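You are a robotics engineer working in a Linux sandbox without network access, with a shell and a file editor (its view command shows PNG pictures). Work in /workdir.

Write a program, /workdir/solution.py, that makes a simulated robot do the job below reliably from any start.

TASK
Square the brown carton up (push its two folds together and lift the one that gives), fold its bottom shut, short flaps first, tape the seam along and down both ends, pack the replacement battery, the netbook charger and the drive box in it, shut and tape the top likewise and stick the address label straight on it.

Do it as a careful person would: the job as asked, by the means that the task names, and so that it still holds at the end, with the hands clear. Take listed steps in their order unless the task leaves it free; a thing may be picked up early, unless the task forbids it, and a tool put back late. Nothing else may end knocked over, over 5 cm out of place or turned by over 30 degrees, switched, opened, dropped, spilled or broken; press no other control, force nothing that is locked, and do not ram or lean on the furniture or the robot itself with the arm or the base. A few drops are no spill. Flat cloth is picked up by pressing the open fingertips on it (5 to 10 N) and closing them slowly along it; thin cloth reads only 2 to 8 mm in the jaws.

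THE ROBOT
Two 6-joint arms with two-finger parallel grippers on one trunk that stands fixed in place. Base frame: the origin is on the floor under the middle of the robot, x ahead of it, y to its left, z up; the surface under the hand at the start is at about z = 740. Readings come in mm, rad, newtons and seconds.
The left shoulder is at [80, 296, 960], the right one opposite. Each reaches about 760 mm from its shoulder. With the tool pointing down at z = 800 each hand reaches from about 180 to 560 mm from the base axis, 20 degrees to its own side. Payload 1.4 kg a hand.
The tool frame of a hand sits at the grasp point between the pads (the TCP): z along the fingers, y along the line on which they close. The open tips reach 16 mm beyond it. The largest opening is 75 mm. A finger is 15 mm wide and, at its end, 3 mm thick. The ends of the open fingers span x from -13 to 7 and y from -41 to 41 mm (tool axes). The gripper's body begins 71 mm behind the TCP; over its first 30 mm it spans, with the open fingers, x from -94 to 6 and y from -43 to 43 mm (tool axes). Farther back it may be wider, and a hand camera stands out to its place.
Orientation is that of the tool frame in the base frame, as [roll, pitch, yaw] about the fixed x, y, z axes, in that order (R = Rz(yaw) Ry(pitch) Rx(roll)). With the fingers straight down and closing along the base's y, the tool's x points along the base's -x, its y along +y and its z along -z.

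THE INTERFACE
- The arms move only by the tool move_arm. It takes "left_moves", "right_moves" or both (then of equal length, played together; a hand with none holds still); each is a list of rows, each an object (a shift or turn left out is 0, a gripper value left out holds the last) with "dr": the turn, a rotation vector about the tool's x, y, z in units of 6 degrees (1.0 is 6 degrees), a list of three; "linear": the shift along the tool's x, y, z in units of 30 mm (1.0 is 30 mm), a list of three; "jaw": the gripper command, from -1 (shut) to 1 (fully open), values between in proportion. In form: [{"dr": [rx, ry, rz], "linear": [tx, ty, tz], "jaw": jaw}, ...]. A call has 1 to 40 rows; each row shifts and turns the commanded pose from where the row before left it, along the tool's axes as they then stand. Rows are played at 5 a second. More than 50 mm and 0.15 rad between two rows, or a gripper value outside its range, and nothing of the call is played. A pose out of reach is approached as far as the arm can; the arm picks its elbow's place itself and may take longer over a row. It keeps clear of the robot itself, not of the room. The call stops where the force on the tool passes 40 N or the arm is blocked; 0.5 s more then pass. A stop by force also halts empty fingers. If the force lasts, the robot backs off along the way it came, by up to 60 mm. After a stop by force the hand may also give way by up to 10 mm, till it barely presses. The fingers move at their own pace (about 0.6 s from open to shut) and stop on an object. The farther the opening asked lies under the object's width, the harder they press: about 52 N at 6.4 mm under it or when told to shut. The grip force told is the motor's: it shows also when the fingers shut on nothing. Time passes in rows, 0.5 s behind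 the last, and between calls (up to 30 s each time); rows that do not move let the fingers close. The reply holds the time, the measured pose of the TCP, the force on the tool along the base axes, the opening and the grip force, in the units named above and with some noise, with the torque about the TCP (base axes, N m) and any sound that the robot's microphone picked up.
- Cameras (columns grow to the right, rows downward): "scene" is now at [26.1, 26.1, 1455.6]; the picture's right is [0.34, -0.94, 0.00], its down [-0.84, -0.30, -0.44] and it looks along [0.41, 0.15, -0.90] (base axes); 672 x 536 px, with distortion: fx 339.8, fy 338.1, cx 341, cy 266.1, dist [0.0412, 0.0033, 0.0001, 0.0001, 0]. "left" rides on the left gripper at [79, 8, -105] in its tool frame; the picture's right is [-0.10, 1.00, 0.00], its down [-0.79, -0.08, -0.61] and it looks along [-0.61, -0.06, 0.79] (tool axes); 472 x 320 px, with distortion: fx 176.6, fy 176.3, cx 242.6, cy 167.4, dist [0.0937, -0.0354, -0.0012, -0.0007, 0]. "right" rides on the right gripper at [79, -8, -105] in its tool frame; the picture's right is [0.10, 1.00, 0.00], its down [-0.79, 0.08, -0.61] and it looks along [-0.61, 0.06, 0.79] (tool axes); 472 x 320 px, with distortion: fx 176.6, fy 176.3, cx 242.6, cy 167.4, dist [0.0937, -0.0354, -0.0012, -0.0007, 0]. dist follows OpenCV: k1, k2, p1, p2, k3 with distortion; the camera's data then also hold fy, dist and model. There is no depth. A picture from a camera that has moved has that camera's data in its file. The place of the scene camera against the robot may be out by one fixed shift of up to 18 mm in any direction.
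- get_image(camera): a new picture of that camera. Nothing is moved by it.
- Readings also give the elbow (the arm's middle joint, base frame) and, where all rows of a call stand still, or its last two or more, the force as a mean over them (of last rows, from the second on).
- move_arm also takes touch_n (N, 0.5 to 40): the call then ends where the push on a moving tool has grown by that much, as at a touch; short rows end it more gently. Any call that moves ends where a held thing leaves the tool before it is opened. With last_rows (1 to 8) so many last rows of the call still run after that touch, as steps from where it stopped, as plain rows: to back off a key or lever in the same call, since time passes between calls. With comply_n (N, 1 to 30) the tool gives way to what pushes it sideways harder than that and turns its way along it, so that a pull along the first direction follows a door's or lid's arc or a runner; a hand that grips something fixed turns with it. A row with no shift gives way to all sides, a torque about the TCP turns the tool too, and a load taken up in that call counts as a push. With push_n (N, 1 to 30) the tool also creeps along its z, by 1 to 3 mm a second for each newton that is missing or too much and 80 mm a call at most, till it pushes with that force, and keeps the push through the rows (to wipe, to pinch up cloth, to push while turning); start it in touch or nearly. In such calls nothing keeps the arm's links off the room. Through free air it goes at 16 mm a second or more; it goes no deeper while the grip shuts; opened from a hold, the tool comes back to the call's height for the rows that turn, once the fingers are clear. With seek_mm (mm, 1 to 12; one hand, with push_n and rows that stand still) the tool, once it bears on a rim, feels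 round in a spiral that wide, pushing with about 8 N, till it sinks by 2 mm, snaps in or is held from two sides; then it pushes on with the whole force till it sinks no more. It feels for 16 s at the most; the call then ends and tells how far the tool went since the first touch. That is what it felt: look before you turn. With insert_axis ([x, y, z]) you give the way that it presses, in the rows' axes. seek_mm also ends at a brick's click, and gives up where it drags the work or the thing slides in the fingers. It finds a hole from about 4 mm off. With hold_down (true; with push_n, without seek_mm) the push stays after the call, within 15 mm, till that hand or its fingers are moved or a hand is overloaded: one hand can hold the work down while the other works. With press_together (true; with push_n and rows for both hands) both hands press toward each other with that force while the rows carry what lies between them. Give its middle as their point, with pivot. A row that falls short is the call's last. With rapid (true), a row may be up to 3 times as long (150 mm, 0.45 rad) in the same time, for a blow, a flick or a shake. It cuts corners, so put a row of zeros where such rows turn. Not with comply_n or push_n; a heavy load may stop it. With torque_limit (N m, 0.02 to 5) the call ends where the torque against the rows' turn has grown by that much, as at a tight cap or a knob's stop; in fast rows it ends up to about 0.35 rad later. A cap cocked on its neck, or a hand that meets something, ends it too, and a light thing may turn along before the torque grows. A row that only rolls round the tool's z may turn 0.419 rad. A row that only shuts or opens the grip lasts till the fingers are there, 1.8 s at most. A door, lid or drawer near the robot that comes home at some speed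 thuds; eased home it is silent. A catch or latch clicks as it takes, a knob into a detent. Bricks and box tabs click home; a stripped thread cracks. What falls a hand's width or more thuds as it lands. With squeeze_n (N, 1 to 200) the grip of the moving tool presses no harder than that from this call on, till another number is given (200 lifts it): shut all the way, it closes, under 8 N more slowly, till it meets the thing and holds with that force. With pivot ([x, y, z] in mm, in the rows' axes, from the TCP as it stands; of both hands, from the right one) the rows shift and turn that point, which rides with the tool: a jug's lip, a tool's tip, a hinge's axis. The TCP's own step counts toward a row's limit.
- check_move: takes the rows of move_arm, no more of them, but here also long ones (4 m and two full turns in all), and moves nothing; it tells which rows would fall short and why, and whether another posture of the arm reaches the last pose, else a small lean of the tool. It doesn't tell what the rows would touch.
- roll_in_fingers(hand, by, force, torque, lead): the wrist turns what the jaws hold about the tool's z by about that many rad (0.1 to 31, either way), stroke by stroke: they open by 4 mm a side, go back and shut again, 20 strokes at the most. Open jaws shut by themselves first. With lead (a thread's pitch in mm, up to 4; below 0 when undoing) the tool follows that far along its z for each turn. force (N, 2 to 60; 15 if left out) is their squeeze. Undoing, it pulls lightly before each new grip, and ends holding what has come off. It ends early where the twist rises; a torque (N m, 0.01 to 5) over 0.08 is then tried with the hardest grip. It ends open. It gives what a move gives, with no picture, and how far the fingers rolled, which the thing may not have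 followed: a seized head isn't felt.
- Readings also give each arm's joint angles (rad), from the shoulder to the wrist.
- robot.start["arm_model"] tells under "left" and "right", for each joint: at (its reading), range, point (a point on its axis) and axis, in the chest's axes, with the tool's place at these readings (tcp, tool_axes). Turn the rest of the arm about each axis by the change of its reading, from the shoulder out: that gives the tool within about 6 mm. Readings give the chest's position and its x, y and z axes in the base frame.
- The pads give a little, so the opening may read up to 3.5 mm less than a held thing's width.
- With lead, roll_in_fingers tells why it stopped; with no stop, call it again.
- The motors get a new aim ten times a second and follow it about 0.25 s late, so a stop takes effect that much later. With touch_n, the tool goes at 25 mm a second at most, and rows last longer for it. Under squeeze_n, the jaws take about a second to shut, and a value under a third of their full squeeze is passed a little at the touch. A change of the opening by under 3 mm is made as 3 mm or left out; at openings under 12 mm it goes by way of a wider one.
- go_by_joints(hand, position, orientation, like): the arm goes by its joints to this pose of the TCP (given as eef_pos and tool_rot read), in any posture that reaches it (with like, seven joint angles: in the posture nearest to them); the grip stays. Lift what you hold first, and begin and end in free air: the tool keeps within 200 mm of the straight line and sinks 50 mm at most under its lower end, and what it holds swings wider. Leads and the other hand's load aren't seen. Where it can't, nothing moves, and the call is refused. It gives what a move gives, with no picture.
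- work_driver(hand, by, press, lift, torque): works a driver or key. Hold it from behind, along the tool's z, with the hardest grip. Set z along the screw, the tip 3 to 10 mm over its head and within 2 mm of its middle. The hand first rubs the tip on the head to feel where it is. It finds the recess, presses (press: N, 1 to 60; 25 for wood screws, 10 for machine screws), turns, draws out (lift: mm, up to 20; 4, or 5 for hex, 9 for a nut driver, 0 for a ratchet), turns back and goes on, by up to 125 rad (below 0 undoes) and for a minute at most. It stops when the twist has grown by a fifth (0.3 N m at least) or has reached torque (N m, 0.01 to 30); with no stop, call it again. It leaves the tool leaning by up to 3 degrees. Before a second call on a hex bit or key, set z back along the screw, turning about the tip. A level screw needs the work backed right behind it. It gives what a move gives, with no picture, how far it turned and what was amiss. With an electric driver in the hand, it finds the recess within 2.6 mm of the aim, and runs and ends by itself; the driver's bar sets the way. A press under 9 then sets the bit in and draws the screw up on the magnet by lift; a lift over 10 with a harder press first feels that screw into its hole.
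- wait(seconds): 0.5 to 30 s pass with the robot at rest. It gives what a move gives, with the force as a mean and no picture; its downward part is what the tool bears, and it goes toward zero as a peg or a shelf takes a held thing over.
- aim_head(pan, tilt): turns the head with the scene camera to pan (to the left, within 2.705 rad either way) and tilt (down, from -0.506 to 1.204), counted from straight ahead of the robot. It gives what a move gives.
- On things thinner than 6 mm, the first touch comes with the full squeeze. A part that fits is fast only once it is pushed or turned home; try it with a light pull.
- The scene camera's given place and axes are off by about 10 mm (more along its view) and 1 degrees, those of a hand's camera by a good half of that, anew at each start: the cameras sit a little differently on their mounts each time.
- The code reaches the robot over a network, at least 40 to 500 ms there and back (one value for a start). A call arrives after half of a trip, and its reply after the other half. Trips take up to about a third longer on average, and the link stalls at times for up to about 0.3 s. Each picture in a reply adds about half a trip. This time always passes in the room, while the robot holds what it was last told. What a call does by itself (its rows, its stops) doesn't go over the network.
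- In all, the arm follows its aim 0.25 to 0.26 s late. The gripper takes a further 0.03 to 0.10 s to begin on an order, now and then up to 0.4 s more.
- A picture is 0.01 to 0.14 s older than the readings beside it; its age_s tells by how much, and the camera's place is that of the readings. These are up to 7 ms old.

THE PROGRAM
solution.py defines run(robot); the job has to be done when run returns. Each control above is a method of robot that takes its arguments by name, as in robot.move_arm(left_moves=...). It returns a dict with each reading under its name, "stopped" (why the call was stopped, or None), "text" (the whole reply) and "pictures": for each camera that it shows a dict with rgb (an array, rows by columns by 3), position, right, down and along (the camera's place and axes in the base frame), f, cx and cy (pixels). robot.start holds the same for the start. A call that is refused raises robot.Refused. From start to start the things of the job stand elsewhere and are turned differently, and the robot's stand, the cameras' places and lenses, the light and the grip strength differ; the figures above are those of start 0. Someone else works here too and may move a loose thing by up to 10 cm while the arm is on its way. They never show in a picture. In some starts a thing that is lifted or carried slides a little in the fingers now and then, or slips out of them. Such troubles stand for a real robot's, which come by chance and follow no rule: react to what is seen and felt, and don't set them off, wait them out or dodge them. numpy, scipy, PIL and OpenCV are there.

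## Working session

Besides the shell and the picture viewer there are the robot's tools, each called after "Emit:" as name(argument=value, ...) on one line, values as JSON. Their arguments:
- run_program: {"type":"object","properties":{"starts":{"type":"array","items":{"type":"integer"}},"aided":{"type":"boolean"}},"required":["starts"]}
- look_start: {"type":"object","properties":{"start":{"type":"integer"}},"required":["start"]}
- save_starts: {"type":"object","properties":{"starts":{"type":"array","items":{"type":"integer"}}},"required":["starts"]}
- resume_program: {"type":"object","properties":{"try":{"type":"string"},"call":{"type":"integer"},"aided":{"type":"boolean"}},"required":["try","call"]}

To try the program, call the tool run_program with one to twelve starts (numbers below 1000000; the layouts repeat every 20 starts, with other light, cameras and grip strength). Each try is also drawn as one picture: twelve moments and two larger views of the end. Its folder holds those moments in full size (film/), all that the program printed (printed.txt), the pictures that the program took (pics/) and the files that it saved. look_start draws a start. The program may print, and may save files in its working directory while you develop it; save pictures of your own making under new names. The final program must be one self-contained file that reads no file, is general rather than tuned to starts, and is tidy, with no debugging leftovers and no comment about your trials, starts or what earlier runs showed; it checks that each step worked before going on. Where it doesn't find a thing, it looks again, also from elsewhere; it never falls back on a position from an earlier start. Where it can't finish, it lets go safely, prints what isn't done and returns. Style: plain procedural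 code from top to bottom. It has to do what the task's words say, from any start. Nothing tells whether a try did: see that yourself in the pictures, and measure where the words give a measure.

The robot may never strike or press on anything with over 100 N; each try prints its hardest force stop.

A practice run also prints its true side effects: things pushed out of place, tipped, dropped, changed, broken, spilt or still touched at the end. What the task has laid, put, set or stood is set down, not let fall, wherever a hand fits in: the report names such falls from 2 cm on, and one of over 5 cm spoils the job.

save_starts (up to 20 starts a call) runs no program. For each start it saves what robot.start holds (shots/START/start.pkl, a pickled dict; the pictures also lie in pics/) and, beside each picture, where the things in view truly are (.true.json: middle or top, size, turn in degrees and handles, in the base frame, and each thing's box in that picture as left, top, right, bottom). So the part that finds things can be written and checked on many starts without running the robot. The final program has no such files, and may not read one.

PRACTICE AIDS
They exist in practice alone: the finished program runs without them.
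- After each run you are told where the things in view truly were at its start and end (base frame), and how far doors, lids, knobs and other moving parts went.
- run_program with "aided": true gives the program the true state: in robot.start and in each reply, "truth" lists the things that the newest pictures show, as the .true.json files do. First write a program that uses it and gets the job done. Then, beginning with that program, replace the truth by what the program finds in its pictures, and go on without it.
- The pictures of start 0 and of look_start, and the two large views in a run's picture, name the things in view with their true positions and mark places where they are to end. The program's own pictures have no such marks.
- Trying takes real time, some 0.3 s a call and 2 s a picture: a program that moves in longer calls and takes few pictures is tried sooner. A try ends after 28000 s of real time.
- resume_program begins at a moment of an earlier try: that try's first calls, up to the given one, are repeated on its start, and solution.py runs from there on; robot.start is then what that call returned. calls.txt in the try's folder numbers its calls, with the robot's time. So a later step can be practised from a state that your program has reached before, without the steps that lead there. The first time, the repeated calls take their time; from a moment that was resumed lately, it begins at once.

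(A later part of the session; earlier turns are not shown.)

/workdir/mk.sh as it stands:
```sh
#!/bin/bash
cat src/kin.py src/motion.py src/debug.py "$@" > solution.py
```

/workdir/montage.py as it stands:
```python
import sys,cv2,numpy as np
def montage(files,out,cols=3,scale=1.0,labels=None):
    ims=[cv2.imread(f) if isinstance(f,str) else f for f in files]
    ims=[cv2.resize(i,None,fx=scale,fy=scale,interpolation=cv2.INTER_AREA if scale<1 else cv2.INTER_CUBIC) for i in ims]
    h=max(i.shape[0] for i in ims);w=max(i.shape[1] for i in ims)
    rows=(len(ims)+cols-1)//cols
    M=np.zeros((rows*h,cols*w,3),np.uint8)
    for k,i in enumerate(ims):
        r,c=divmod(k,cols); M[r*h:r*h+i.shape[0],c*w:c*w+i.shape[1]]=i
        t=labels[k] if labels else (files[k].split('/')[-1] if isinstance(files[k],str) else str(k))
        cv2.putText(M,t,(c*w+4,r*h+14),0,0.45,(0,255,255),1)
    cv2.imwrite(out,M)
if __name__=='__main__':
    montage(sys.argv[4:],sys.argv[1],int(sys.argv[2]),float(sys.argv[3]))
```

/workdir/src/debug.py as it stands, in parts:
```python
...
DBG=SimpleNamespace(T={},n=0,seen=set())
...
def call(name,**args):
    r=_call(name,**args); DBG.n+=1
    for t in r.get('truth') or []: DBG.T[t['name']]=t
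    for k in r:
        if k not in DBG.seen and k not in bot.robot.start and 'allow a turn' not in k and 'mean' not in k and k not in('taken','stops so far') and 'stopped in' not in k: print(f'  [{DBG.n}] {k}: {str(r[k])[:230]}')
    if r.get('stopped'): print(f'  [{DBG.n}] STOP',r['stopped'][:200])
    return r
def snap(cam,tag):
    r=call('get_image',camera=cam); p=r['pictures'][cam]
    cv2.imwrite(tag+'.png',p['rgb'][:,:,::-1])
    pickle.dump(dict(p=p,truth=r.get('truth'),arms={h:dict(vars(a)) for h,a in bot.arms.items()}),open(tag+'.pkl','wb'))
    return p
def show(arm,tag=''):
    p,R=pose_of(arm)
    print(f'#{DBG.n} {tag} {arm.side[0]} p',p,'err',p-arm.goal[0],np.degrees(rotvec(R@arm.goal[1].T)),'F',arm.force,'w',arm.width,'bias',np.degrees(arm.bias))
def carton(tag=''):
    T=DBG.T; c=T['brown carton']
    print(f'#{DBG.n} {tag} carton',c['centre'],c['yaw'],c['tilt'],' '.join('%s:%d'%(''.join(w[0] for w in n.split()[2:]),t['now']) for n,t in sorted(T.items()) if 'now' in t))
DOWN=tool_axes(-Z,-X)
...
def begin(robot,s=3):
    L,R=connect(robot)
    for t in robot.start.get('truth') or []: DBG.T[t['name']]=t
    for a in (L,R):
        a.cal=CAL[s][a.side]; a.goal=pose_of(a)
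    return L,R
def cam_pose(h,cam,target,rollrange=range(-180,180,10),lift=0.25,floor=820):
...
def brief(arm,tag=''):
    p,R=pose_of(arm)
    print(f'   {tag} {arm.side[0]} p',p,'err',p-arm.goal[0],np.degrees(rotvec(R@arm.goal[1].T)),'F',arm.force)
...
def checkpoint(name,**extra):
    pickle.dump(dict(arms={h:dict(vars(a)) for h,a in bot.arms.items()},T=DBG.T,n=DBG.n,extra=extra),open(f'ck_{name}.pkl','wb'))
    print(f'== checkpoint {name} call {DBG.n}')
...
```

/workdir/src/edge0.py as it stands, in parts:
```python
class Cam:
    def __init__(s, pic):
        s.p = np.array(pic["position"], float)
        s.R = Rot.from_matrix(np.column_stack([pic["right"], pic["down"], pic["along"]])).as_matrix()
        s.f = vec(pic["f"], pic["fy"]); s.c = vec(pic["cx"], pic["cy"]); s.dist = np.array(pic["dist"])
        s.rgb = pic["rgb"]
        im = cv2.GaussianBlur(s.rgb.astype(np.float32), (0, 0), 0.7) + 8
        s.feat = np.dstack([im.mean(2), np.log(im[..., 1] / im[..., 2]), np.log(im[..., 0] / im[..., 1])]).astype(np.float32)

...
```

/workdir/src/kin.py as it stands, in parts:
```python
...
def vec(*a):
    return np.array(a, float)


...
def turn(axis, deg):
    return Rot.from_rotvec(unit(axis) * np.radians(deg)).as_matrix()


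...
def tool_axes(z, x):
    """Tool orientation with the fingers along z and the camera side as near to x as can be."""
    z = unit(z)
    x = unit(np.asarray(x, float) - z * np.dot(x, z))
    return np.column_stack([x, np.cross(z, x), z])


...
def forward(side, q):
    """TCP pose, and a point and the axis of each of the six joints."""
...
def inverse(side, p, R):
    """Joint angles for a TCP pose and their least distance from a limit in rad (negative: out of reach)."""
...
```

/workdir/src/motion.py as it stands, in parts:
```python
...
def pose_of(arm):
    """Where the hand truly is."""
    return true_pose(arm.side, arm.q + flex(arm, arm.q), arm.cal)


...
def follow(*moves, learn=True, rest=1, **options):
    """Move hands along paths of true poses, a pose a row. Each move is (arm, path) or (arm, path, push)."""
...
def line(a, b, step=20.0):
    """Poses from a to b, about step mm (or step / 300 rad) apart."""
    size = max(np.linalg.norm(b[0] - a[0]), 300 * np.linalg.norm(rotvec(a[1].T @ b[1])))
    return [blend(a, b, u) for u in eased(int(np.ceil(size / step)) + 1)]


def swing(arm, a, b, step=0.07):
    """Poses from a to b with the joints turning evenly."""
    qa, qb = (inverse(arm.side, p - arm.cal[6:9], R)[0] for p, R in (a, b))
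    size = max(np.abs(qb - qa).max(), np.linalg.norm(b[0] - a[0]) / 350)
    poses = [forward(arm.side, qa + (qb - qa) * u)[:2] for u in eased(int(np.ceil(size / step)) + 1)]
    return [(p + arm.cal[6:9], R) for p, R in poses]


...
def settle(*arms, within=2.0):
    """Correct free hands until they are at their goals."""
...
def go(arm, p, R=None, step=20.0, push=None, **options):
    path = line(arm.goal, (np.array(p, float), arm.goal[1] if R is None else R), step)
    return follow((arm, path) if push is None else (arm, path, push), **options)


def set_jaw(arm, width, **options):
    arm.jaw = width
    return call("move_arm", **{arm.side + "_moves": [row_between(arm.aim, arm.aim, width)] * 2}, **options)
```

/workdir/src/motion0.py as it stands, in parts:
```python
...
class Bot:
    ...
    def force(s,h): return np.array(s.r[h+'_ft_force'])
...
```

Emit:
run_program(starts=[3], aided=true)

```text
start 3: the program ran to its end; ended at 75 s after 37 calls; force stops 0; side effects: none; picture: runs/015_start3/film.png
truly, at the start (base frame, mm): brown carton middle [420.0, -30.0, 742.0], turned -90.0 degrees; replacement battery middle [490.0, 289.0, 749.0], turned -27.0 degrees; brown carton inside top [380.0, -30.0, 813.0], turned -90.0 degrees; netbook charger middle [488.0, 151.0, 754.0], turned -9.0 degrees; drive box middle [614.0, 28.0, 751.0], turned 123.0 degrees; address label middle [650.0, -190.0, 815.0], turned -90.0 degrees; brown carton back bottom flap middle [339.0, -170.0, 751.0], turned to 0.0 degrees (shut 90.0, open 0.0); brown carton front bottom flap middle [339.0, -30.0, 742.0], turned to 0.0 degrees (shut 90.0, open 0.0); brown carton back wall middle [420.0, -170.0, 751.0], turned to 178.0 degrees (shut 90.0, open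 0.0); brown carton left bottom flap middle [343.0, 10.0, 748.0], turned to 0.0 degrees (shut 90.0, open 0.0); brown carton left wall middle [420.0, 10.0, 748.0], turned to 2.0 degrees (shut 90.0, open 0.0); brown carton back top flap middle [501.0, -170.0, 751.0], turned to 0.0 degrees (shut 90.0, open 0.0); brown carton front top flap middle [501.0, -30.0, 742.0], turned to 0.0 degrees (shut 90.0, open 0.0); brown carton left top flap middle [497.0, 10.0, 748.0], turned to 0.0 degrees (shut 90.0, open 0.0); red tape gun middle [464.0, -406.0, 769.0], turned 10.0 degrees; label feeder middle [676.0, -190.0, 777.0], turned -90.0 degrees
truly, at the end (base frame, mm): brown carton middle [452.0, -76.0, 742.0], turned -79.0 degrees; replacement battery middle [490.0, 289.0, 749.0], turned -27.0 degrees; brown carton inside top [414.0, -84.0, 813.0], turned -79.0 degrees; netbook charger middle [488.0, 151.0, 754.0], turned -9.0 degrees; drive box middle [614.0, 28.0, 751.0], turned 123.0 degrees; address label middle [650.0, -190.0, 815.0], turned -90.0 degrees; brown carton right bottom flap middle [398.0, -199.0, 814.0], turned to 0.0 degrees (shut 90.0, open 0.0); brown carton right wall middle [474.0, -183.0, 814.0], turned to 92.0 degrees (shut 90.0, open 0.0); brown carton back bottom flap middle [372.0, -87.0, 885.0], turned to 0.1 degrees (shut 90.0, open 0.0); brown carton back wall middle [451.0, -71.0, 885.0], turned to 88.0 degrees (shut 90.0, open 0.0); brown carton right top flap middle [550.0, -168.0, 814.0], turned to -0.3 degrees (shut 90.0, open 0.0); brown carton back top flap middle [531.0, -55.0, 886.0], turned to -1.1 degrees (shut 90.0, open 0.0); brown carton front bottom flap middle [373.0, -92.0, 742.0], turned to 0.3 degrees (shut 90.0, open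 0.0); red tape gun middle [464.0, -406.0, 769.0], turned 10.0 degrees; brown carton front top flap middle [532.0, -60.0, 743.0], turned to 1.3 degrees (shut 90.0, open 0.0); brown carton left bottom flap middle [354.0, 21.0, 814.0], turned to -0.1 degrees (shut 90.0, open 0.0)
truly, parts that move: brown carton back bottom flap turns from 90 (shut) to 0 (open) degrees: 0 at the start, 0 to 0.1 on the way, 0.1 at the end; brown carton front bottom flap turns from 90 (shut) to 0 (open) degrees: 0 at the start, 0 to 0.4 on the way, 0.3 at the end; brown carton back wall turns from 90 (shut) to 0 (open) degrees: 178 at the start, 45 to 178 on the way, 88 at the end; brown carton left bottom flap turns from 90 (shut) to 0 (open) degrees: 0 at the start, -0.1 to 0 on the way, -0.1 at the end; brown carton left wall turns from 90 (shut) to 0 (open) degrees: 2 at the start, 2 to 135 on the way, 92 at the end; brown carton back top flap turns from 90 (shut) to 0 (open) degrees: 0 at the start, -4.8 to 0 on the way, -1.1 at the end; brown carton front top flap turns from 90 (shut) to 0 (open) degrees: 0 at the start, 0 to 1.3 on the way, 1.3 at the end; brown carton left top flap turns from 90 (shut) to 0 (open) degrees: 0 at the start, 0 to 13.2 on the way, 0.7 at the end
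f:0 lbf:0 ltf:0 lw:5
#19 th15 carton [419.0, -30.0, 742.0] -91.0 0 bbf:0 btf:0 bw:165 fbf:0 ftf:0 lbf:0 ltf:0 lw:14
    r p [ 413.4 -280.7  793.9] err [-3.6  4.4  2.6] [ 0.8  1.  -0. ] F [ -1.8 -13.   -1.5]
#20 th25 carton [419.0, -31.0, 742.0] -91.0 0 bbf:0 btf:0 bw:156 fbf:0 ftf:0 lbf:0 ltf:0 lw:23
    r p [ 412.8 -274.   815. ] err [-4.2  1.3 -0.6] [-0.1  1.1 -0.2] F [ 5.2 -8.3 -1.2]
#21 th45 carton [418.0, -31.0, 742.0] -92.0 0 bbf:0 btf:0 bw:136 fbf:0 ftf:0 lbf:0 ltf:0 lw:43
    r p [ 411.7 -243.1  856.1] err [-5.3  0.5  0.4] [-0.6  1.  -0.1] F [-0.4 -6.2 -1.6]
#22 th70 carton [419.0, -32.0, 742.0] -92.0 0 bbf:0 btf:0 bw:107 fbf:0 ftf:0 lbf:0 ltf:0 lw:72
    r p [ 413.2 -181.8  892.1] err [-3.8  6.9  4.8] [ 0.9 -0.5 -0.3] F [-7.  -7.2  1.5]
#23 th90 carton [461.0, -62.0, 745.0] -76.0 2 bbf:0 btf:-3 bw:64 fbf:0 ftf:0 lbf:0 ltf:13 lw:115
    r p [ 471.  -108.8  886.6] err [54.  29.7 -8. ] [  7.4 -15.5   0.9] F [-1.9 -4.6  5.8]
#24 th97 carton [473.0, -86.0, 752.0] -75.0 6 bbf:0 btf:-4 bw:45 fbf:0 ftf:0 lbf:0 ltf:8 lw:135
    r p [488.3 -95.1 869.4] err [ 71.3  31.2 -24.7] [  9.3 -18.4   0.1] F [ -6.9 -10.4   1.7]
== checkpoint a call 24
#26 left away carton [460.0, -67.0, 742.0] -73.0 0 bbf:0 btf:-1 bw:49 fbf:0 ftf:0 lbf:0 ltf:0 lw:131
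#27 th110 carton [467.0, -65.0, 742.0] -72.0 1 bbf:0 btf:-1 bw:45 fbf:0 ftf:1 lbf:0 ltf:0 lw:135
    r p [488.6 -62.  857.4] err [ 71.6  29.9 -29.1] [ 11.2 -21.6   1.5] F [-5.3 -8.2 11.9]
#28 th125 carton [466.0, -55.0, 742.0] -71.0 0 bbf:0 btf:-1 bw:45 fbf:0 ftf:1 lbf:0 ltf:0 lw:135
    r p [485.4 -50.5 855.7] err [ 68.4   7.8 -13.6] [  9.6 -24.3   2.4] F [ -5.  -11.1  17.4]
#29 th140 carton [469.0, -49.0, 742.0] -71.0 0 bbf:0 btf:-1 bw:45 fbf:0 ftf:1 lbf:0 ltf:0 lw:135
    r p [485.5 -43.3 853.5] err [ 68.5 -12.    8.9] [  6.9 -27.9   3.6] F [ 6.3 -3.3 21.4]
#30 th150 carton [469.0, -49.0, 742.0] -71.0 0 bbf:0 btf:-1 bw:45 fbf:0 ftf:1 lbf:0 ltf:0 lw:135
    r p [485.5 -41.6 852.6] err [ 68.5 -24.3  28. ] [  4.9 -29.3   4.9] F [ -0.6 -10.8  25.5]
== checkpoint b call 32
#33 back carton [472.0, -62.0, 742.0] -71.0 0 bbf:0 btf:-1 bw:48 fbf:0 ftf:1 lbf:0 ltf:0 lw:131 rbf:0 rw:131
#34 off carton [455.0, -75.0, 742.0] -77.0 0 bbf:0 btf:-1 bw:66 fbf:0 ftf:1 lbf:0 ltf:0 lw:113 rbf:0 rw:113
#35 off carton [452.0, -76.0, 742.0] -79.0 0 bbf:0 btf:-1 bw:88 fbf:0 ftf:1 lbf:0 ltf:0 lw:92 rbf:0 rw:92
#37 10s carton [452.0, -76.0, 742.0] -79.0 0 bbf:0 btf:-1 bw:88 fbf:0 ftf:1 lbf:0 ltf:0 lw:92 rbf:0 rtf:0 rw:92
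== checkpoint c call 37
```

```bash
cd /workdir
python3 -c "
exec(open('src/kin.py').read())
D=tool_axes(-Z,-X)
q,m=inverse('right',vec(417,-135,895),turn(X,-38)@D); print(np.degrees(q).round(),m)"; ls runs/004_start14/*.png; python3 montage.py tmp/m.png 3 1.0 runs/004_start14/gun[0-5].png
```

```text
[ 34.  66.  33. 105. 121.  40.] -0.3020835334305221
runs/004_start14/film.png
runs/004_start14/gun0.png
runs/004_start14/gun1.png
runs/004_start14/gun2.png
runs/004_start14/gun3.png
runs/004_start14/gun4.png
runs/004_start14/gun5.png
runs/004_start14/lab0.png
runs/004_start14/lab1.png
runs/004_start14/lab2.png
runs/004_start14/lab3.png
runs/004_start14/sc.png
```

View /workdir/tmp/m.png

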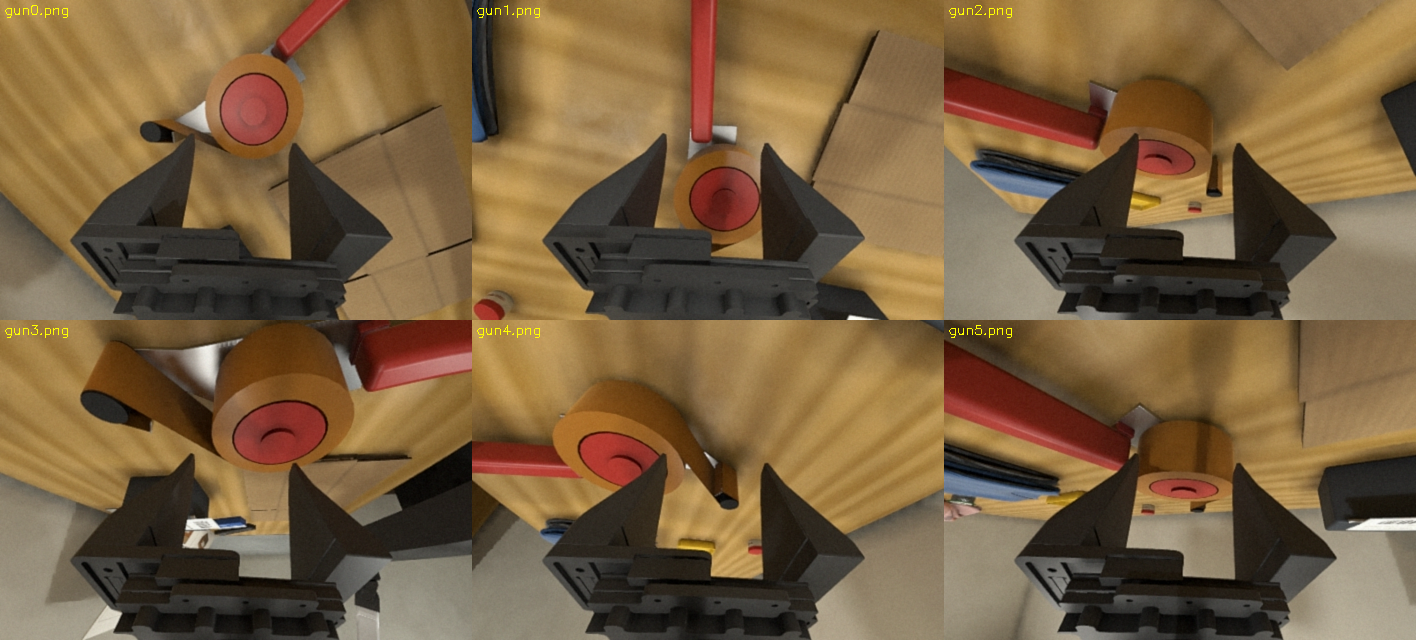

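```bash
cd /workdir && cat >> src/debug.py <<'EOF'
def look(arm,cam,target,tag,**k):
    sc,p,R,m,low,a=cam_pose(arm.side,np.array(cam,float),np.array(target,float),**k)
    if m<0.03 or sc<-0.1: print('bad view',tag,round(m,2),round(low)); return
    follow((arm,swing(arm,arm.goal,(p,R)))); call('wait',seconds=0.6); snap(arm.side,tag)
def gunframe():
    g=DBG.T['red tape gun']; return np.array(g['centre']),turn(Z,g['yaw'])
EOF
cat > exp/e14.py <<'EOF'
def run(robot):
    L,R=begin(robot)
    L.cal[8]-=4; R.cal[8]+=2.5
    follow((L,line(L.goal,(vec(300,400,950),DOWN))),(R,line(R.goal,(vec(330,-330,950),DOWN))))
    call('aim_head',pan=-0.2,tilt=1.0); snap('scene','s0')
    g,G=gunframe()
    P=lambda *a:g+G@vec(*a)
    look(R,P(125,0,200),P(125,0,0),'g0',floor=815,lift=0.45)
    look(R,P(20,0,230),P(20,0,0),'g1',floor=815,lift=0.45)
    look(R,P(-90,-17,220),P(-90,-17,0),'g2',floor=815,lift=0.45)
    follow((R,swing(R,R.goal,(P(-75,-17,120),G@DOWN))))
    go(R,P(-75,-17,60)); settle(R); go(R,P(-75,-17,0),step=10); settle(R); snap('right','g3')
    R.jaw=0; set_jaw(R,0); show(R,'grip'); r=call('wait',seconds=1); print({k:v for k,v in r.items() if 'mean' in k})
    checkpoint('a')
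    go(R,P(-75,-17,110),step=10,learn=False); r=call('wait',seconds=1); print({k:v for k,v in r.items() if 'mean' in k}); show(R,'lift'); print(DBG.T['red tape gun']); snap('right','g4'); snap('scene','s1')
    go(R,vec(380,-200,960),turn(Z,65)@DOWN,learn=False); show(R,'mid');snap('scene','s2'); print(DBG.T['red tape gun'])
    checkpoint('b')
EOF
./mk.sh exp/e14.py
```

```text
(no output)
```

Emit:
run_program(starts=[3], aided=true)

```text
start 3: the program ran to its end; ended at 46 s after 32 calls; force stops 0; side effects: tape gun is still touched; picture: runs/016_start3/film.png
truly, at the start (base frame, mm): brown carton middle [420.0, -30.0, 742.0], turned -90.0 degrees; replacement battery middle [490.0, 289.0, 749.0], turned -27.0 degrees; brown carton inside top [380.0, -30.0, 813.0], turned -90.0 degrees; netbook charger middle [488.0, 151.0, 754.0], turned -9.0 degrees; drive box middle [614.0, 28.0, 751.0], turned 123.0 degrees; address label middle [650.0, -190.0, 815.0], turned -90.0 degrees; brown carton back bottom flap middle [339.0, -170.0, 751.0], turned to 0.0 degrees (shut 90.0, open 0.0); brown carton front bottom flap middle [339.0, -30.0, 742.0], turned to 0.0 degrees (shut 90.0, open 0.0); brown carton back wall middle [420.0, -170.0, 751.0], turned to 178.0 degrees (shut 90.0, open 0.0); brown carton left bottom flap middle [343.0, 10.0, 748.0], turned to 0.0 degrees (shut 90.0, open 0.0); brown carton left wall middle [420.0, 10.0, 748.0], turned to 2.0 degrees (shut 90.0, open 0.0); brown carton back top flap middle [501.0, -170.0, 751.0], turned to 0.0 degrees (shut 90.0, open 0.0); brown carton front top flap middle [501.0, -30.0, 742.0], turned to 0.0 degrees (shut 90.0, open 0.0); brown carton left top flap middle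 [497.0, 10.0, 748.0], turned to 0.0 degrees (shut 90.0, open 0.0); red tape gun middle [464.0, -406.0, 769.0], turned 10.0 degrees; label feeder middle [676.0, -190.0, 777.0], turned -90.0 degrees
truly, at the end (base frame, mm): brown carton middle [420.0, -30.0, 742.0], turned -90.0 degrees; replacement battery middle [490.0, 289.0, 749.0], turned -27.0 degrees; brown carton inside top [380.0, -30.0, 813.0], turned -90.0 degrees; netbook charger middle [488.0, 151.0, 754.0], turned -9.0 degrees; drive box middle [614.0, 28.0, 751.0], turned 123.0 degrees; address label middle [650.0, -190.0, 815.0], turned -90.0 degrees; red tape gun middle [389.0, -128.0, 951.0], turned 65.0 degrees; brown carton back bottom flap middle [339.0, -170.0, 751.0], turned to 0.0 degrees (shut 90.0, open 0.0); brown carton back wall middle [420.0, -170.0, 751.0], turned to 178.0 degrees (shut 90.0, open 0.0); brown carton back top flap middle [501.0, -170.0, 751.0], turned to 0.0 degrees (shut 90.0, open 0.0); brown carton front bottom flap middle [339.0, -30.0, 742.0], turned to 0.0 degrees (shut 90.0, open 0.0); brown carton left bottom flap middle [343.0, 10.0, 748.0], turned to 0.0 degrees (shut 90.0, open 0.0); brown carton left wall middle [420.0, 10.0, 748.0], turned to 2.0 degrees (shut 90.0, open 0.0); brown carton front top flap middle [501.0, -30.0, 742.0], turned to 0.0 degrees (shut 90.0, open 0.0); brown carton left top flap middle [497.0, 10.0, 748.0], turned to 0.0 degrees (shut 90.0, open 0.0); label feeder middle [676.0, -190.0, 777.0], turned -90.0 degrees
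truly, parts that move: brown carton back bottom flap turns from 90 (shut) to 0 (open) degrees: 0 at the start, 0 to 0 on the way, 0 at the end; brown carton front bottom flap turns from 90 (shut) to 0 (open) degrees: 0 at the start, 0 to 0 on the way, 0 at the end; brown carton back wall turns from 90 (shut) to 0 (open) degrees: 178 at the start, 178 to 178 on the way, 178 at the end; brown carton left bottom flap turns from 90 (shut) to 0 (open) degrees: 0 at the start, 0 to 0 on the way, 0 at the end; brown carton left wall turns from 90 (shut) to 0 (open) degrees: 2 at the start, 2 to 2 on the way, 2 at the end; brown carton back top flap turns from 90 (shut) to 0 (open) degrees: 0 at the start, 0 to 0 on the way, 0 at the end; brown carton front top flap turns from 90 (shut) to 0 (open) degrees: 0 at the start, 0 to 0 on the way, 0 at the end; brown carton left top flap turns from 90 (shut) to 0 (open) degrees: 0 at the start, 0 to 0 on the way, 0 at the end
#25 grip r p [ 394.6 -435.8  768.3] err [ 1.5 -0.1 -0.7] [-0.7 -0.3 -0. ] F [-0.6 -1.   0.3] w 21.7 bias [-0.   0.2 -0.3  0.5 -0.  -0.4]
{'left_mean force': [-1.72, -1.11, -0.39], 'right_mean force': [-1.14, 0.0, 0.07]}
== checkpoint a call 26
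{'left_mean force': [-1.71, -1.08, -0.28], 'right_mean force': [1.64, -0.18, -7.52]}
#28 lift r p [ 380.6 -432.8  863.9] err [-12.5   3.  -15.1] [1.1 4.2 0.6] F [ 2.4  0.  -7.2] w 21.7 bias [-0.   0.2 -0.3  0.5 -0.  -0.4]
{'name': 'red tape gun', 'centre': [451.0, -402.0, 859.0], 'size': [307.0, 125.0, 58.0], 'yaw': 10.0, 'tilt': 4, 'foot_top_z': [818.0, 901.0], 'handles': [[362.0, -434.0, 865.0]]}
#31 mid r p [ 371.9 -202.6  951. ] err [-8.1 -2.6 -9. ] [-1.1  2.9  0.8] F [-6.4 -2.6 -6.7] w 21.7 bias [-0.   0.2 -0.3  0.5 -0.  -0.4]
{'name': 'red tape gun', 'centre': [389.0, -128.0, 951.0], 'size': [307.0, 125.0, 58.0], 'yaw': 65.0, 'tilt': 3, 'foot_top_z': [914.0, 988.0], 'handles': [[364.0, -220.0, 954.0]]}
== checkpoint b call 32
```

```bash
cd /workdir && cat > rect.py <<'EOF'
import pickle,sys
exec(open('src/kin.py').read()); exec(open('src/motion.py').read())
def load(path):
    d=pickle.load(open(path,'rb')); return d
def handcam(d,side):
    a=SimpleNamespace(**d['arms'][side]); p,R=pose_of(a); pic=d['p']
    p0,R0=forward(side,a.q)[:2]
    C=np.column_stack([pic['right'],pic['down'],pic['along']])
    m=R0.T@(np.array(pic['position'])-p0); M=R0.T@C
    return p+R@(m+a.cal[9:12]), R@Rot.from_rotvec(a.cal[12:15]).as_matrix()@M, pic
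def proj(cam,P):
    p,C,pic=cam; Q=(P-p)@C
    K=np.array([[pic['f'],0,pic['cx']],[0,pic.get('fy',pic['f']),pic['cy']],[0,0,1]])
    x=Q[...,:2]/Q[...,2:3]; r2=(x**2).sum(-1,keepdims=True); k=pic.get('dist',[0]*5)
    f=1+k[0]*r2+k[1]*r2**2+k[4]*r2**3
    xd=x*f+np.stack([2*k[2]*x[...,0]*x[...,1]+k[3]*(r2[...,0]+2*x[...,0]**2),k[2]*(r2[...,0]+2*x[...,1]**2)+2*k[3]*x[...,0]*x[...,1]],-1)
    uv=xd*K[[0,1],[0,1]]+K[:2,2]
    uv[(Q[...,2]<1)|(r2[...,0]>3.3)]=-99
    return uv
def rectify(cam,o,ex,ey,xr,yr,s=3,grid=10):
    xs=np.arange(xr[0],xr[1],1/s); ys=np.arange(yr[1],yr[0],-1/s)
    P=o+xs[None,:,None]*ex+ys[:,None,None]*ey
    uv=proj(cam,P).astype('f4')
    im=cv2.remap(np.ascontiguousarray(cam[2]['rgb'][:,:,::-1]),uv[...,0],uv[...,1],cv2.INTER_CUBIC)
    for x in range(int(np.ceil(xr[0]/grid))*grid,xr[1],grid):
        for y in range(int(np.ceil(yr[0]/grid))*grid,yr[1],grid):
            cv2.circle(im,(int((x-xr[0])*s),int((yr[1]-y)*s)),1,(0,255,0) if x%50 or y%50 else (255,255,0),-1)
        if x%(2*grid)==0: cv2.putText(im,str(x),(int((x-xr[0])*s)-10,12),0,.38,(255,255,255),1)
    for y in range(int(np.ceil(yr[0]/grid))*grid,yr[1],grid):
        if y%(2*grid)==0: cv2.putText(im,str(y),(0,int((yr[1]-y)*s)+4),0,.38,(255,255,255),1)
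    return im
EOF
python3 -c "
exec(open('rect.py').read())
G=turn(Z,10); g=vec(464,-406,0)
c0=handcam(load('runs/016_start3/g0.pkl'),'right'); c1=handcam(load('runs/016_start3/g1.pkl'),'right'); c2=handcam(load('runs/016_start3/g2.pkl'),'right')
for c in (c0,c1,c2): print((c[0]-g)@G)
a=rectify(c0,g+Z*796,G[:,0],G[:,1],(40,170),(-70,70),4); b=rectify(c1,g+Z*796,G[:,0],G[:,1],(-60,90),(-70,70),4)
c=rectify(c2,g+Z*784,G[:,0],G[:,1],(-170,-10),(-60,10),4); d=rectify(c1,g+Z*743,G[:,0],G[:,1],(40,160),(-60,10),4)
cv2.imwrite('tmp/m.png',np.vstack([np.hstack([b,a]),np.hstack([c,d])]))"
```

```text
[120.27203577  -1.54954466 963.98984285]
[  6.43993747   3.4529333  981.44193608]
[-92.24565686 -12.58836383 979.31363161]
```

View /workdir/tmp/m.png

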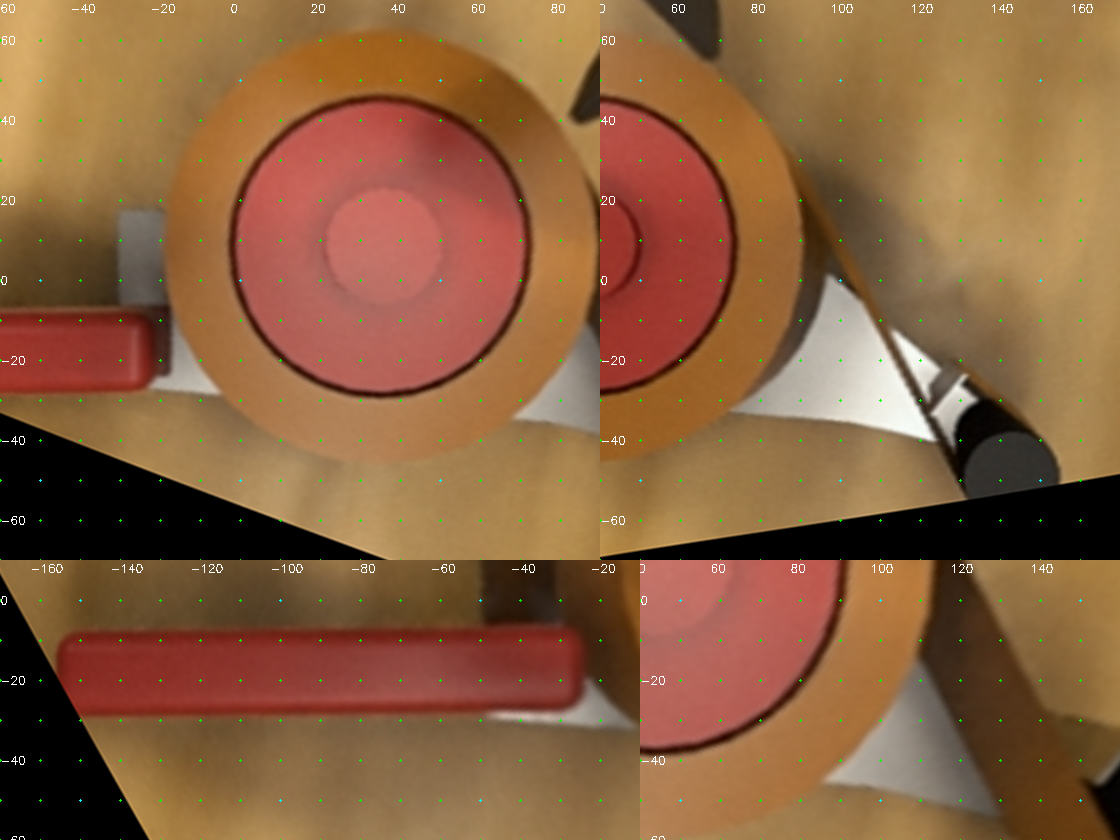

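```bash
cd /workdir
cat > lay.py <<'EOF'
import json,glob,pickle,numpy as np,cv2
def things(s):
    T={}
    for f in sorted(glob.glob(f'shots/{s}/pics/*.true.json')):
        for t in json.load(open(f))['things']: T[t['name']]=t
    return T
def rect(c,sx,sy,yaw):
    a=np.radians(yaw); u=np.array([np.cos(a),np.sin(a)]); v=np.array([-u[1],u[0]])
    return np.array([c[:2]+i*u*sx/2+j*v*sy/2 for i,j in((1,1),(1,-1),(-1,-1),(-1,1))])
def shapes(s):
    T=things(s); S={}
    for n,t in T.items():
        if 'size' not in t or 'centre' not in t: continue
        c=np.array(t['centre']); a=np.radians(t['yaw']); u=np.array([np.cos(a),np.sin(a),0])
        if n=='brown carton': S[n]=rect(c+u*70,360,233,t['yaw'])
        else: S[n]=rect(c,t['size'][0],t['size'][1],t['yaw'])
    return T,S
if __name__=='__main__':
    k=.22; tiles=[]
    for s in range(20):
        T,S=shapes(s); im=np.full((int(800*k),int(1250*k),3),255,np.uint8)
        px=lambda p:np.int32(np.round(np.c_[(550-p[:,1])*k,(850-p[:,0])*k]))
        for x in range(100,900,100): cv2.polylines(im,[px(np.array([[x,550],[x,-700]]))],0,(230,230,230))
        for y in range(-600,600,100): cv2.polylines(im,[px(np.array([[0,y],[900,y]]))],0,(230,230,230) if y else (170,170,170))
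        for n,p in S.items():
            col={'brown carton':(30,100,160),'red tape gun':(0,0,255),'drive box':(255,0,0),'label feeder':(0,140,0),'address label':(0,200,0)}.get(n,(0,0,0) if n in('replacement battery','netbook charger') else (200,0,200))
            cv2.polylines(im,[px(p)],1,col,1)
        cv2.putText(im,str(s),(2,12),0,.45,(0,0,0)); im[-1]=im[:,-1]=0; tiles.append(im)
    cv2.imwrite('tmp/m.png',np.vstack([np.hstack(tiles[i:i+5]) for i in range(0,20,5)]))
EOF
python3 lay.py
```

```text
(no output)
```

View /workdir/tmp/m.png

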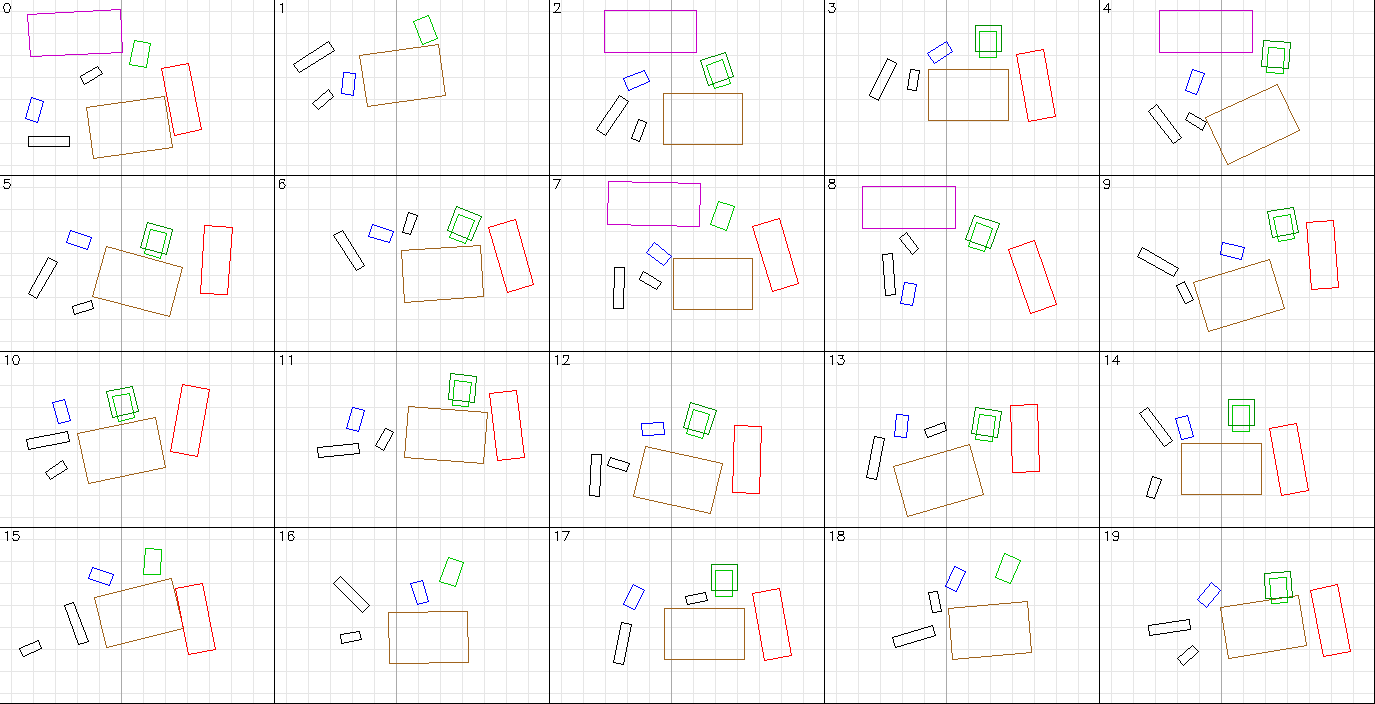

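```bash
cd /workdir && cat > scan1.py <<'EOF'
exec(open('src/kin.py').read())
KEYS=[(-125,-45,85),(-125,12,80),(0,12,60),(125,12,38),(125,-50,35),(125,-50,58)]
ROLLER=vec(142,-50,0)
def gunpose(c,s,top,k):
    e=np.radians(k[2]); gx=-(np.cos(e)*s+np.sin(e)*Z); gz=np.cross(Z,s); G=np.column_stack([gx,np.cross(gz,gx),gz])
    return c+s*k[0]+Z*(top+k[1])-G@ROLLER,G
def grip(beta,camside,gx=-50):
    z=vec(np.sin(np.radians(beta)),0,-np.cos(np.radians(beta)))
    return vec(gx,-17.5,0),tool_axes(z,camside*X)
def margin(xc,yc,phi,beta,cs,tops=(905,835)):
    s=np.cross(Z,turn(Z,phi)@X); t,T=grip(beta,cs); m=9;xm=999
    for top in tops:
        for k in KEYS:
            o,G=gunpose(vec(xc,yc,0),s,top,k); m=min(m,inverse('right',o+G@t,G@T)[1]); xm=min(xm,(o+G@vec(-155,-17,0))[0])
    return m,xm
if __name__=='__main__':
  for beta,cs in ((0,-1),(0,1),(30,-1),(30,1),(-15,-1)):
    print('beta',beta,'cam',cs)
    for phi in (30,50,70,90):
        print(' phi',phi,' | '.join(' '.join('%3d'%max(-9,np.degrees(margin(xc,yc,phi,beta,cs)[0])) for yc in (100,0,-100,-200)) for xc in (320,380,440,500)))
EOF
python3 scan1.py
```

```text
beta 0 cam -1
 phi 30  -9  -9  -9  -9 |  -9  -9  -9  -9 |  -9  -9  -9  -9 |  -9  -9  -9  -9
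 phi 50  -9  -9  -9  -9 |  -9  -9  -9  -9 |  -9  -9  -9  -9 |  -9  -9  -9  -9
 phi 70  -9  -9  -9  -9 |  -9  -9  -9  -9 |  -9  -9  -9  -9 |  -9  -9  -9  -9
 phi 90  -9  -9  -9  -9 |  -9  -9  -9  -9 |  -9  -9  -9  -9 |  -9  -9  -9  -9
beta 0 cam 1
 phi 30  13  11   6  -2 |  13  22  12  -2 |  10  25  14   0 |   3  30  16   3
 phi 50  25  12  -2  -9 |  27  11  -4  -9 |  27  11  -3  -9 |  28  13  -1  -9
 phi 70   9  -5  -9  -9 |   8  -7  -9  -9 |   8  -7  -9  -9 |  10  -4  -9  -9
 phi 90  -9  -9  -9  -9 |  -9  -9  -9  -9 |  -7  -9  -9  -9 |  -9  -9  -9  -9
beta 30 cam -1
 phi 30  -9  -9  -9  -9 |  -9  -9  -9  -9 |  -9  -9  -9  -9 |  -9  -9  -9  -9
 phi 50  -9  -9  -9  -9 |  -9  -9  -9  -9 |  -9  -9  -9  -9 |  -9  -9  -9  -9
 phi 70  -9  -9  -9  -9 |  -9  -9  -9  -9 |  -9  -9  -9  -9 |  -9  -9  -9  -9
 phi 90  -9  -9  -9  -9 |  -9  -9  -9  -9 |  -9  -9  -9  -9 |  -9  -9  -9  -9
beta 30 cam 1
 phi 30  -9  -9  10  14 |  -9  -9  16  17 |  -9  -9  21  23 |  -9  -9  26  30
 phi 50  -5  18  16  14 |   4  23  22  20 |   8  30  30  20 |  -1  14  20  15
 phi 70  30  26  19   5 |  19  34  15   4 |  -4  11  11  -4 |  -9  -9  -9  -9
 phi 90  11  11   6  -9 |  -9   3  -4  -9 |  -9  -9  -9  -9 |  -9  -9  -9  -9
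beta -15 cam -1
 phi 30  -9  -9  -9  -9 |  -9  -9  -9  -9 |  -9  -9  -9  -9 |  -9  -9  -9  -9
 phi 50  -9  -9  -9  -9 |  -9  -9  -9  -9 |  -9  -9  -9  -9 |  -9  -9  -9  -9
 phi 70  -9  -9  -9  -9 |  -9  -9  -9  -9 |  -9  -9  -9  -9 |  -9  -9  -9  -9
 phi 90  -9  -9  -9  -9 |  -9  -9  -9  -9 |  -9  -9  -9  -9 |  -9  -9  -9  -9
```

```bash
cd /workdir && cat > scan2.py <<'EOF'
exec(open('scan1.py').read().split("if __name__")[0])
for beta,cs in ((15,-1),(30,-1),(45,-1),(-20,-1)):
    print('beta',beta,'cam',cs)
    for phi in range(-180,180,15):
        M=[[max(-9,np.degrees(margin(xc,yc,phi,beta,cs)[0])) for yc in (100,0,-100,-200,-300)] for xc in (280,340,400,460)]
        if np.max(M)>-5: print(' phi %4d'%phi,' | '.join(' '.join('%3d'%m for m in r) for r in M))
EOF
python3 scan2.py
```

```text
beta 15 cam -1
 phi  120  -9   0  -9  -9  -9 |  -9  -9  -9  -9  -9 |  -9  -9  -9  -9  -9 |  -9  -9  -9  -9  -9
beta 30 cam -1
beta 45 cam -1
beta -20 cam -1
```

```bash
cd /workdir
python3 -c "
exec(open('scan1.py').read().split('if __name__')[0])
for yaw in (45,55,65,75,90):
  G=turn(Z,yaw); o=vec(470,-400,769)-G@vec(35,9,0)
  print(yaw,(o+G@vec(-155,-17,0)).round(),(o+G@vec(142,-50,0)).round(),[round(np.degrees(inverse('right',o+G@grip(b,c)[0],G@grip(b,c)[1])[1])) for b,c in((0,-1),(0,1),(15,1),(30,1),(40,1))])
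exec(open('rect.py').read())
d=load('runs/009_start3/s1.pkl'); p=d['p']; C=np.column_stack([p['right'],p['down'],p['along']]); print(p['position'],p['f'],p['cx'],p['cy'])
for uv in ((336,390),(100,391),(590,392),(336,365)):
  r=C@vec((uv[0]-p['cx'])/p['f'],(uv[1]-p['cy'])/p['f'],1)
  print(uv,[(np.array(p['position'])+r*(z-p['position'][2])/r[2]).round() for z in (740,880,900)])
"
```

```text
45 [ 354. -553.  769.] [ 587. -366.  769.] [43, 15, 21, 26, 29]
55 [ 382. -571.  769.] [ 580. -346.  769.] [42, 25, 30, 36, 41]
65 [ 413. -583.  769.] [ 569. -328.  769.] [33, 34, 38, 33, 27]
75 [ 446. -590.  769.] [ 555. -312.  769.] [24, 36, 29, 17, 7]
90 [ 496. -590.  769.] [ 529. -293.  769.] [10, 23, 7, -12, -24]
[4.150e+01 1.000e-01 1.465e+03] 317.0 341.0 266.1
(336, 390) [array([188.,  11., 740.]), array([159.,   9., 880.]), array([155.,   9., 900.])]
(100, 391) [array([185., 523., 740.]), array([157., 422., 880.]), array([153., 408., 900.])]
(590, 392) [array([ 184., -539.,  740.]), array([ 157., -435.,  880.]), array([ 153., -420.,  900.])]
(336, 365) [array([242.,  12., 740.]), array([203.,   9., 880.]), array([197.,   9., 900.])]
```

```bash
cd /workdir
cat > exp/gun.py <<'EOF'
ROLLER=vec(142,-50,0); GCOM=vec(20,0,0)
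def grip(beta,camside,gx=-55):
    z=vec(np.sin(np.radians(beta)),0,-np.cos(np.radians(beta)))
    return vec(gx,-17.5,0),tool_axes(z,camside*X)
def hand_for(o,G,gr): return o+G@gr[0],G@gr[1]
def gun_from(arm,gr):
    p,R=pose_of(arm); G=R@gr[1].T; return p-G@gr[0],G
def roller_pose(r,s,eps):
    e=np.radians(eps); gx=-(np.cos(e)*s+np.sin(e)*Z); gz=np.cross(Z,s); G=np.column_stack([gx,np.cross(gz,gx),gz])
    return r-G@ROLLER,G
def take(R,gr):
    g,G=gunframe(); p,T=hand_for(g,G,gr); R.jaw=50
    follow((R,swing(R,R.goal,(p-T[:,2]*70,T)))); settle(R); go(R,p,step=10); settle(R); set_jaw(R,0)
    R.load=(4.5,gr[1].T@(GCOM-gr[0]))
def put(R,gr,o,G):
    p,T=hand_for(o,G,gr)
    go(R,R.goal[0]+Z*25,step=8); go(R,p+Z*25,T); settle(R); go(R,p,step=6); R.load=None; go(R,p,learn=False); set_jaw(R,50); go(R,p-T[:,2]*80)
def regrasp(R):
    g,G=gunframe(); g1=grip(0,-1,-60); take(R,g1)
    G2=turn(Z,50); put(R,g1,g+G@vec(35,9,0)-G2@vec(35,9,0),G2)
    call('get_image',camera='right'); print(DBG.T['red tape gun'])
    gr=grip(30,1); g,G=gunframe(); p,T=hand_for(g,G,gr)
    follow((R,swing(R,R.goal,(p-T[:,2]*70+Z*30,T))))
    take(R,gr); brief(R); print(R.width,DBG.T['red tape gun'])
    go(R,R.goal[0]+Z*150,step=12)
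    return gr
EOF
cat > exp/e15.py <<'EOF'
def run(robot):
    L,R=begin(robot)
    L.cal[8]-=4; R.cal[8]+=2.5
    follow((L,line(L.goal,(vec(300,400,950),DOWN))),(R,line(R.goal,(vec(330,-330,950),DOWN))))
    call('aim_head',pan=-0.2,tilt=1.0); call('get_image',camera='scene')
    gr=regrasp(R)
    s=np.cross(Z,turn(Z,30)@X); r0=vec(480,-200,752.5+12)
    P=lambda r,e: hand_for(*roller_pose(r,s,e),gr)
    follow((R,swing(R,R.goal,P(r0+Z*100,60)))); settle(R)
    look(L,(500,-10,860),(470,-170,770),'l0',floor=790,lift=0.4)
    def rep(tag):
        o,G=gun_from(R,gr); r=o+G@ROLLER-r0
        print(f'#{DBG.n}',tag,'roller s,n,z',vec(r@s,r@np.cross(Z,s),r[2]),'eps %.0f'%np.degrees(np.arcsin(-G[2,0])),'F',vec(R.force@s,R.force@np.cross(Z,s),R.force[2]),'w',R.width)
    rep('hover'); print(gun_from(R,gr)[0],DBG.T['red tape gun'])
    checkpoint('a')
    go(R,*P(r0+Z*10,60),step=10); settle(R); rep('near'); snap('left','l1')
    go(R,*P(r0-Z*30,60),step=5,learn=False); rep('press'); snap('left','l2')
    for d in (20,40,60,80,110):
        go(R,*P(r0-Z*30+s*d,60),step=5,learn=False); rep('roll%d'%d); carton()
    snap('left','l3'); snap('scene','s1')
    checkpoint('b')
EOF
./mk.sh exp/gun.py exp/e15.py
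```

```text
(no output)
```

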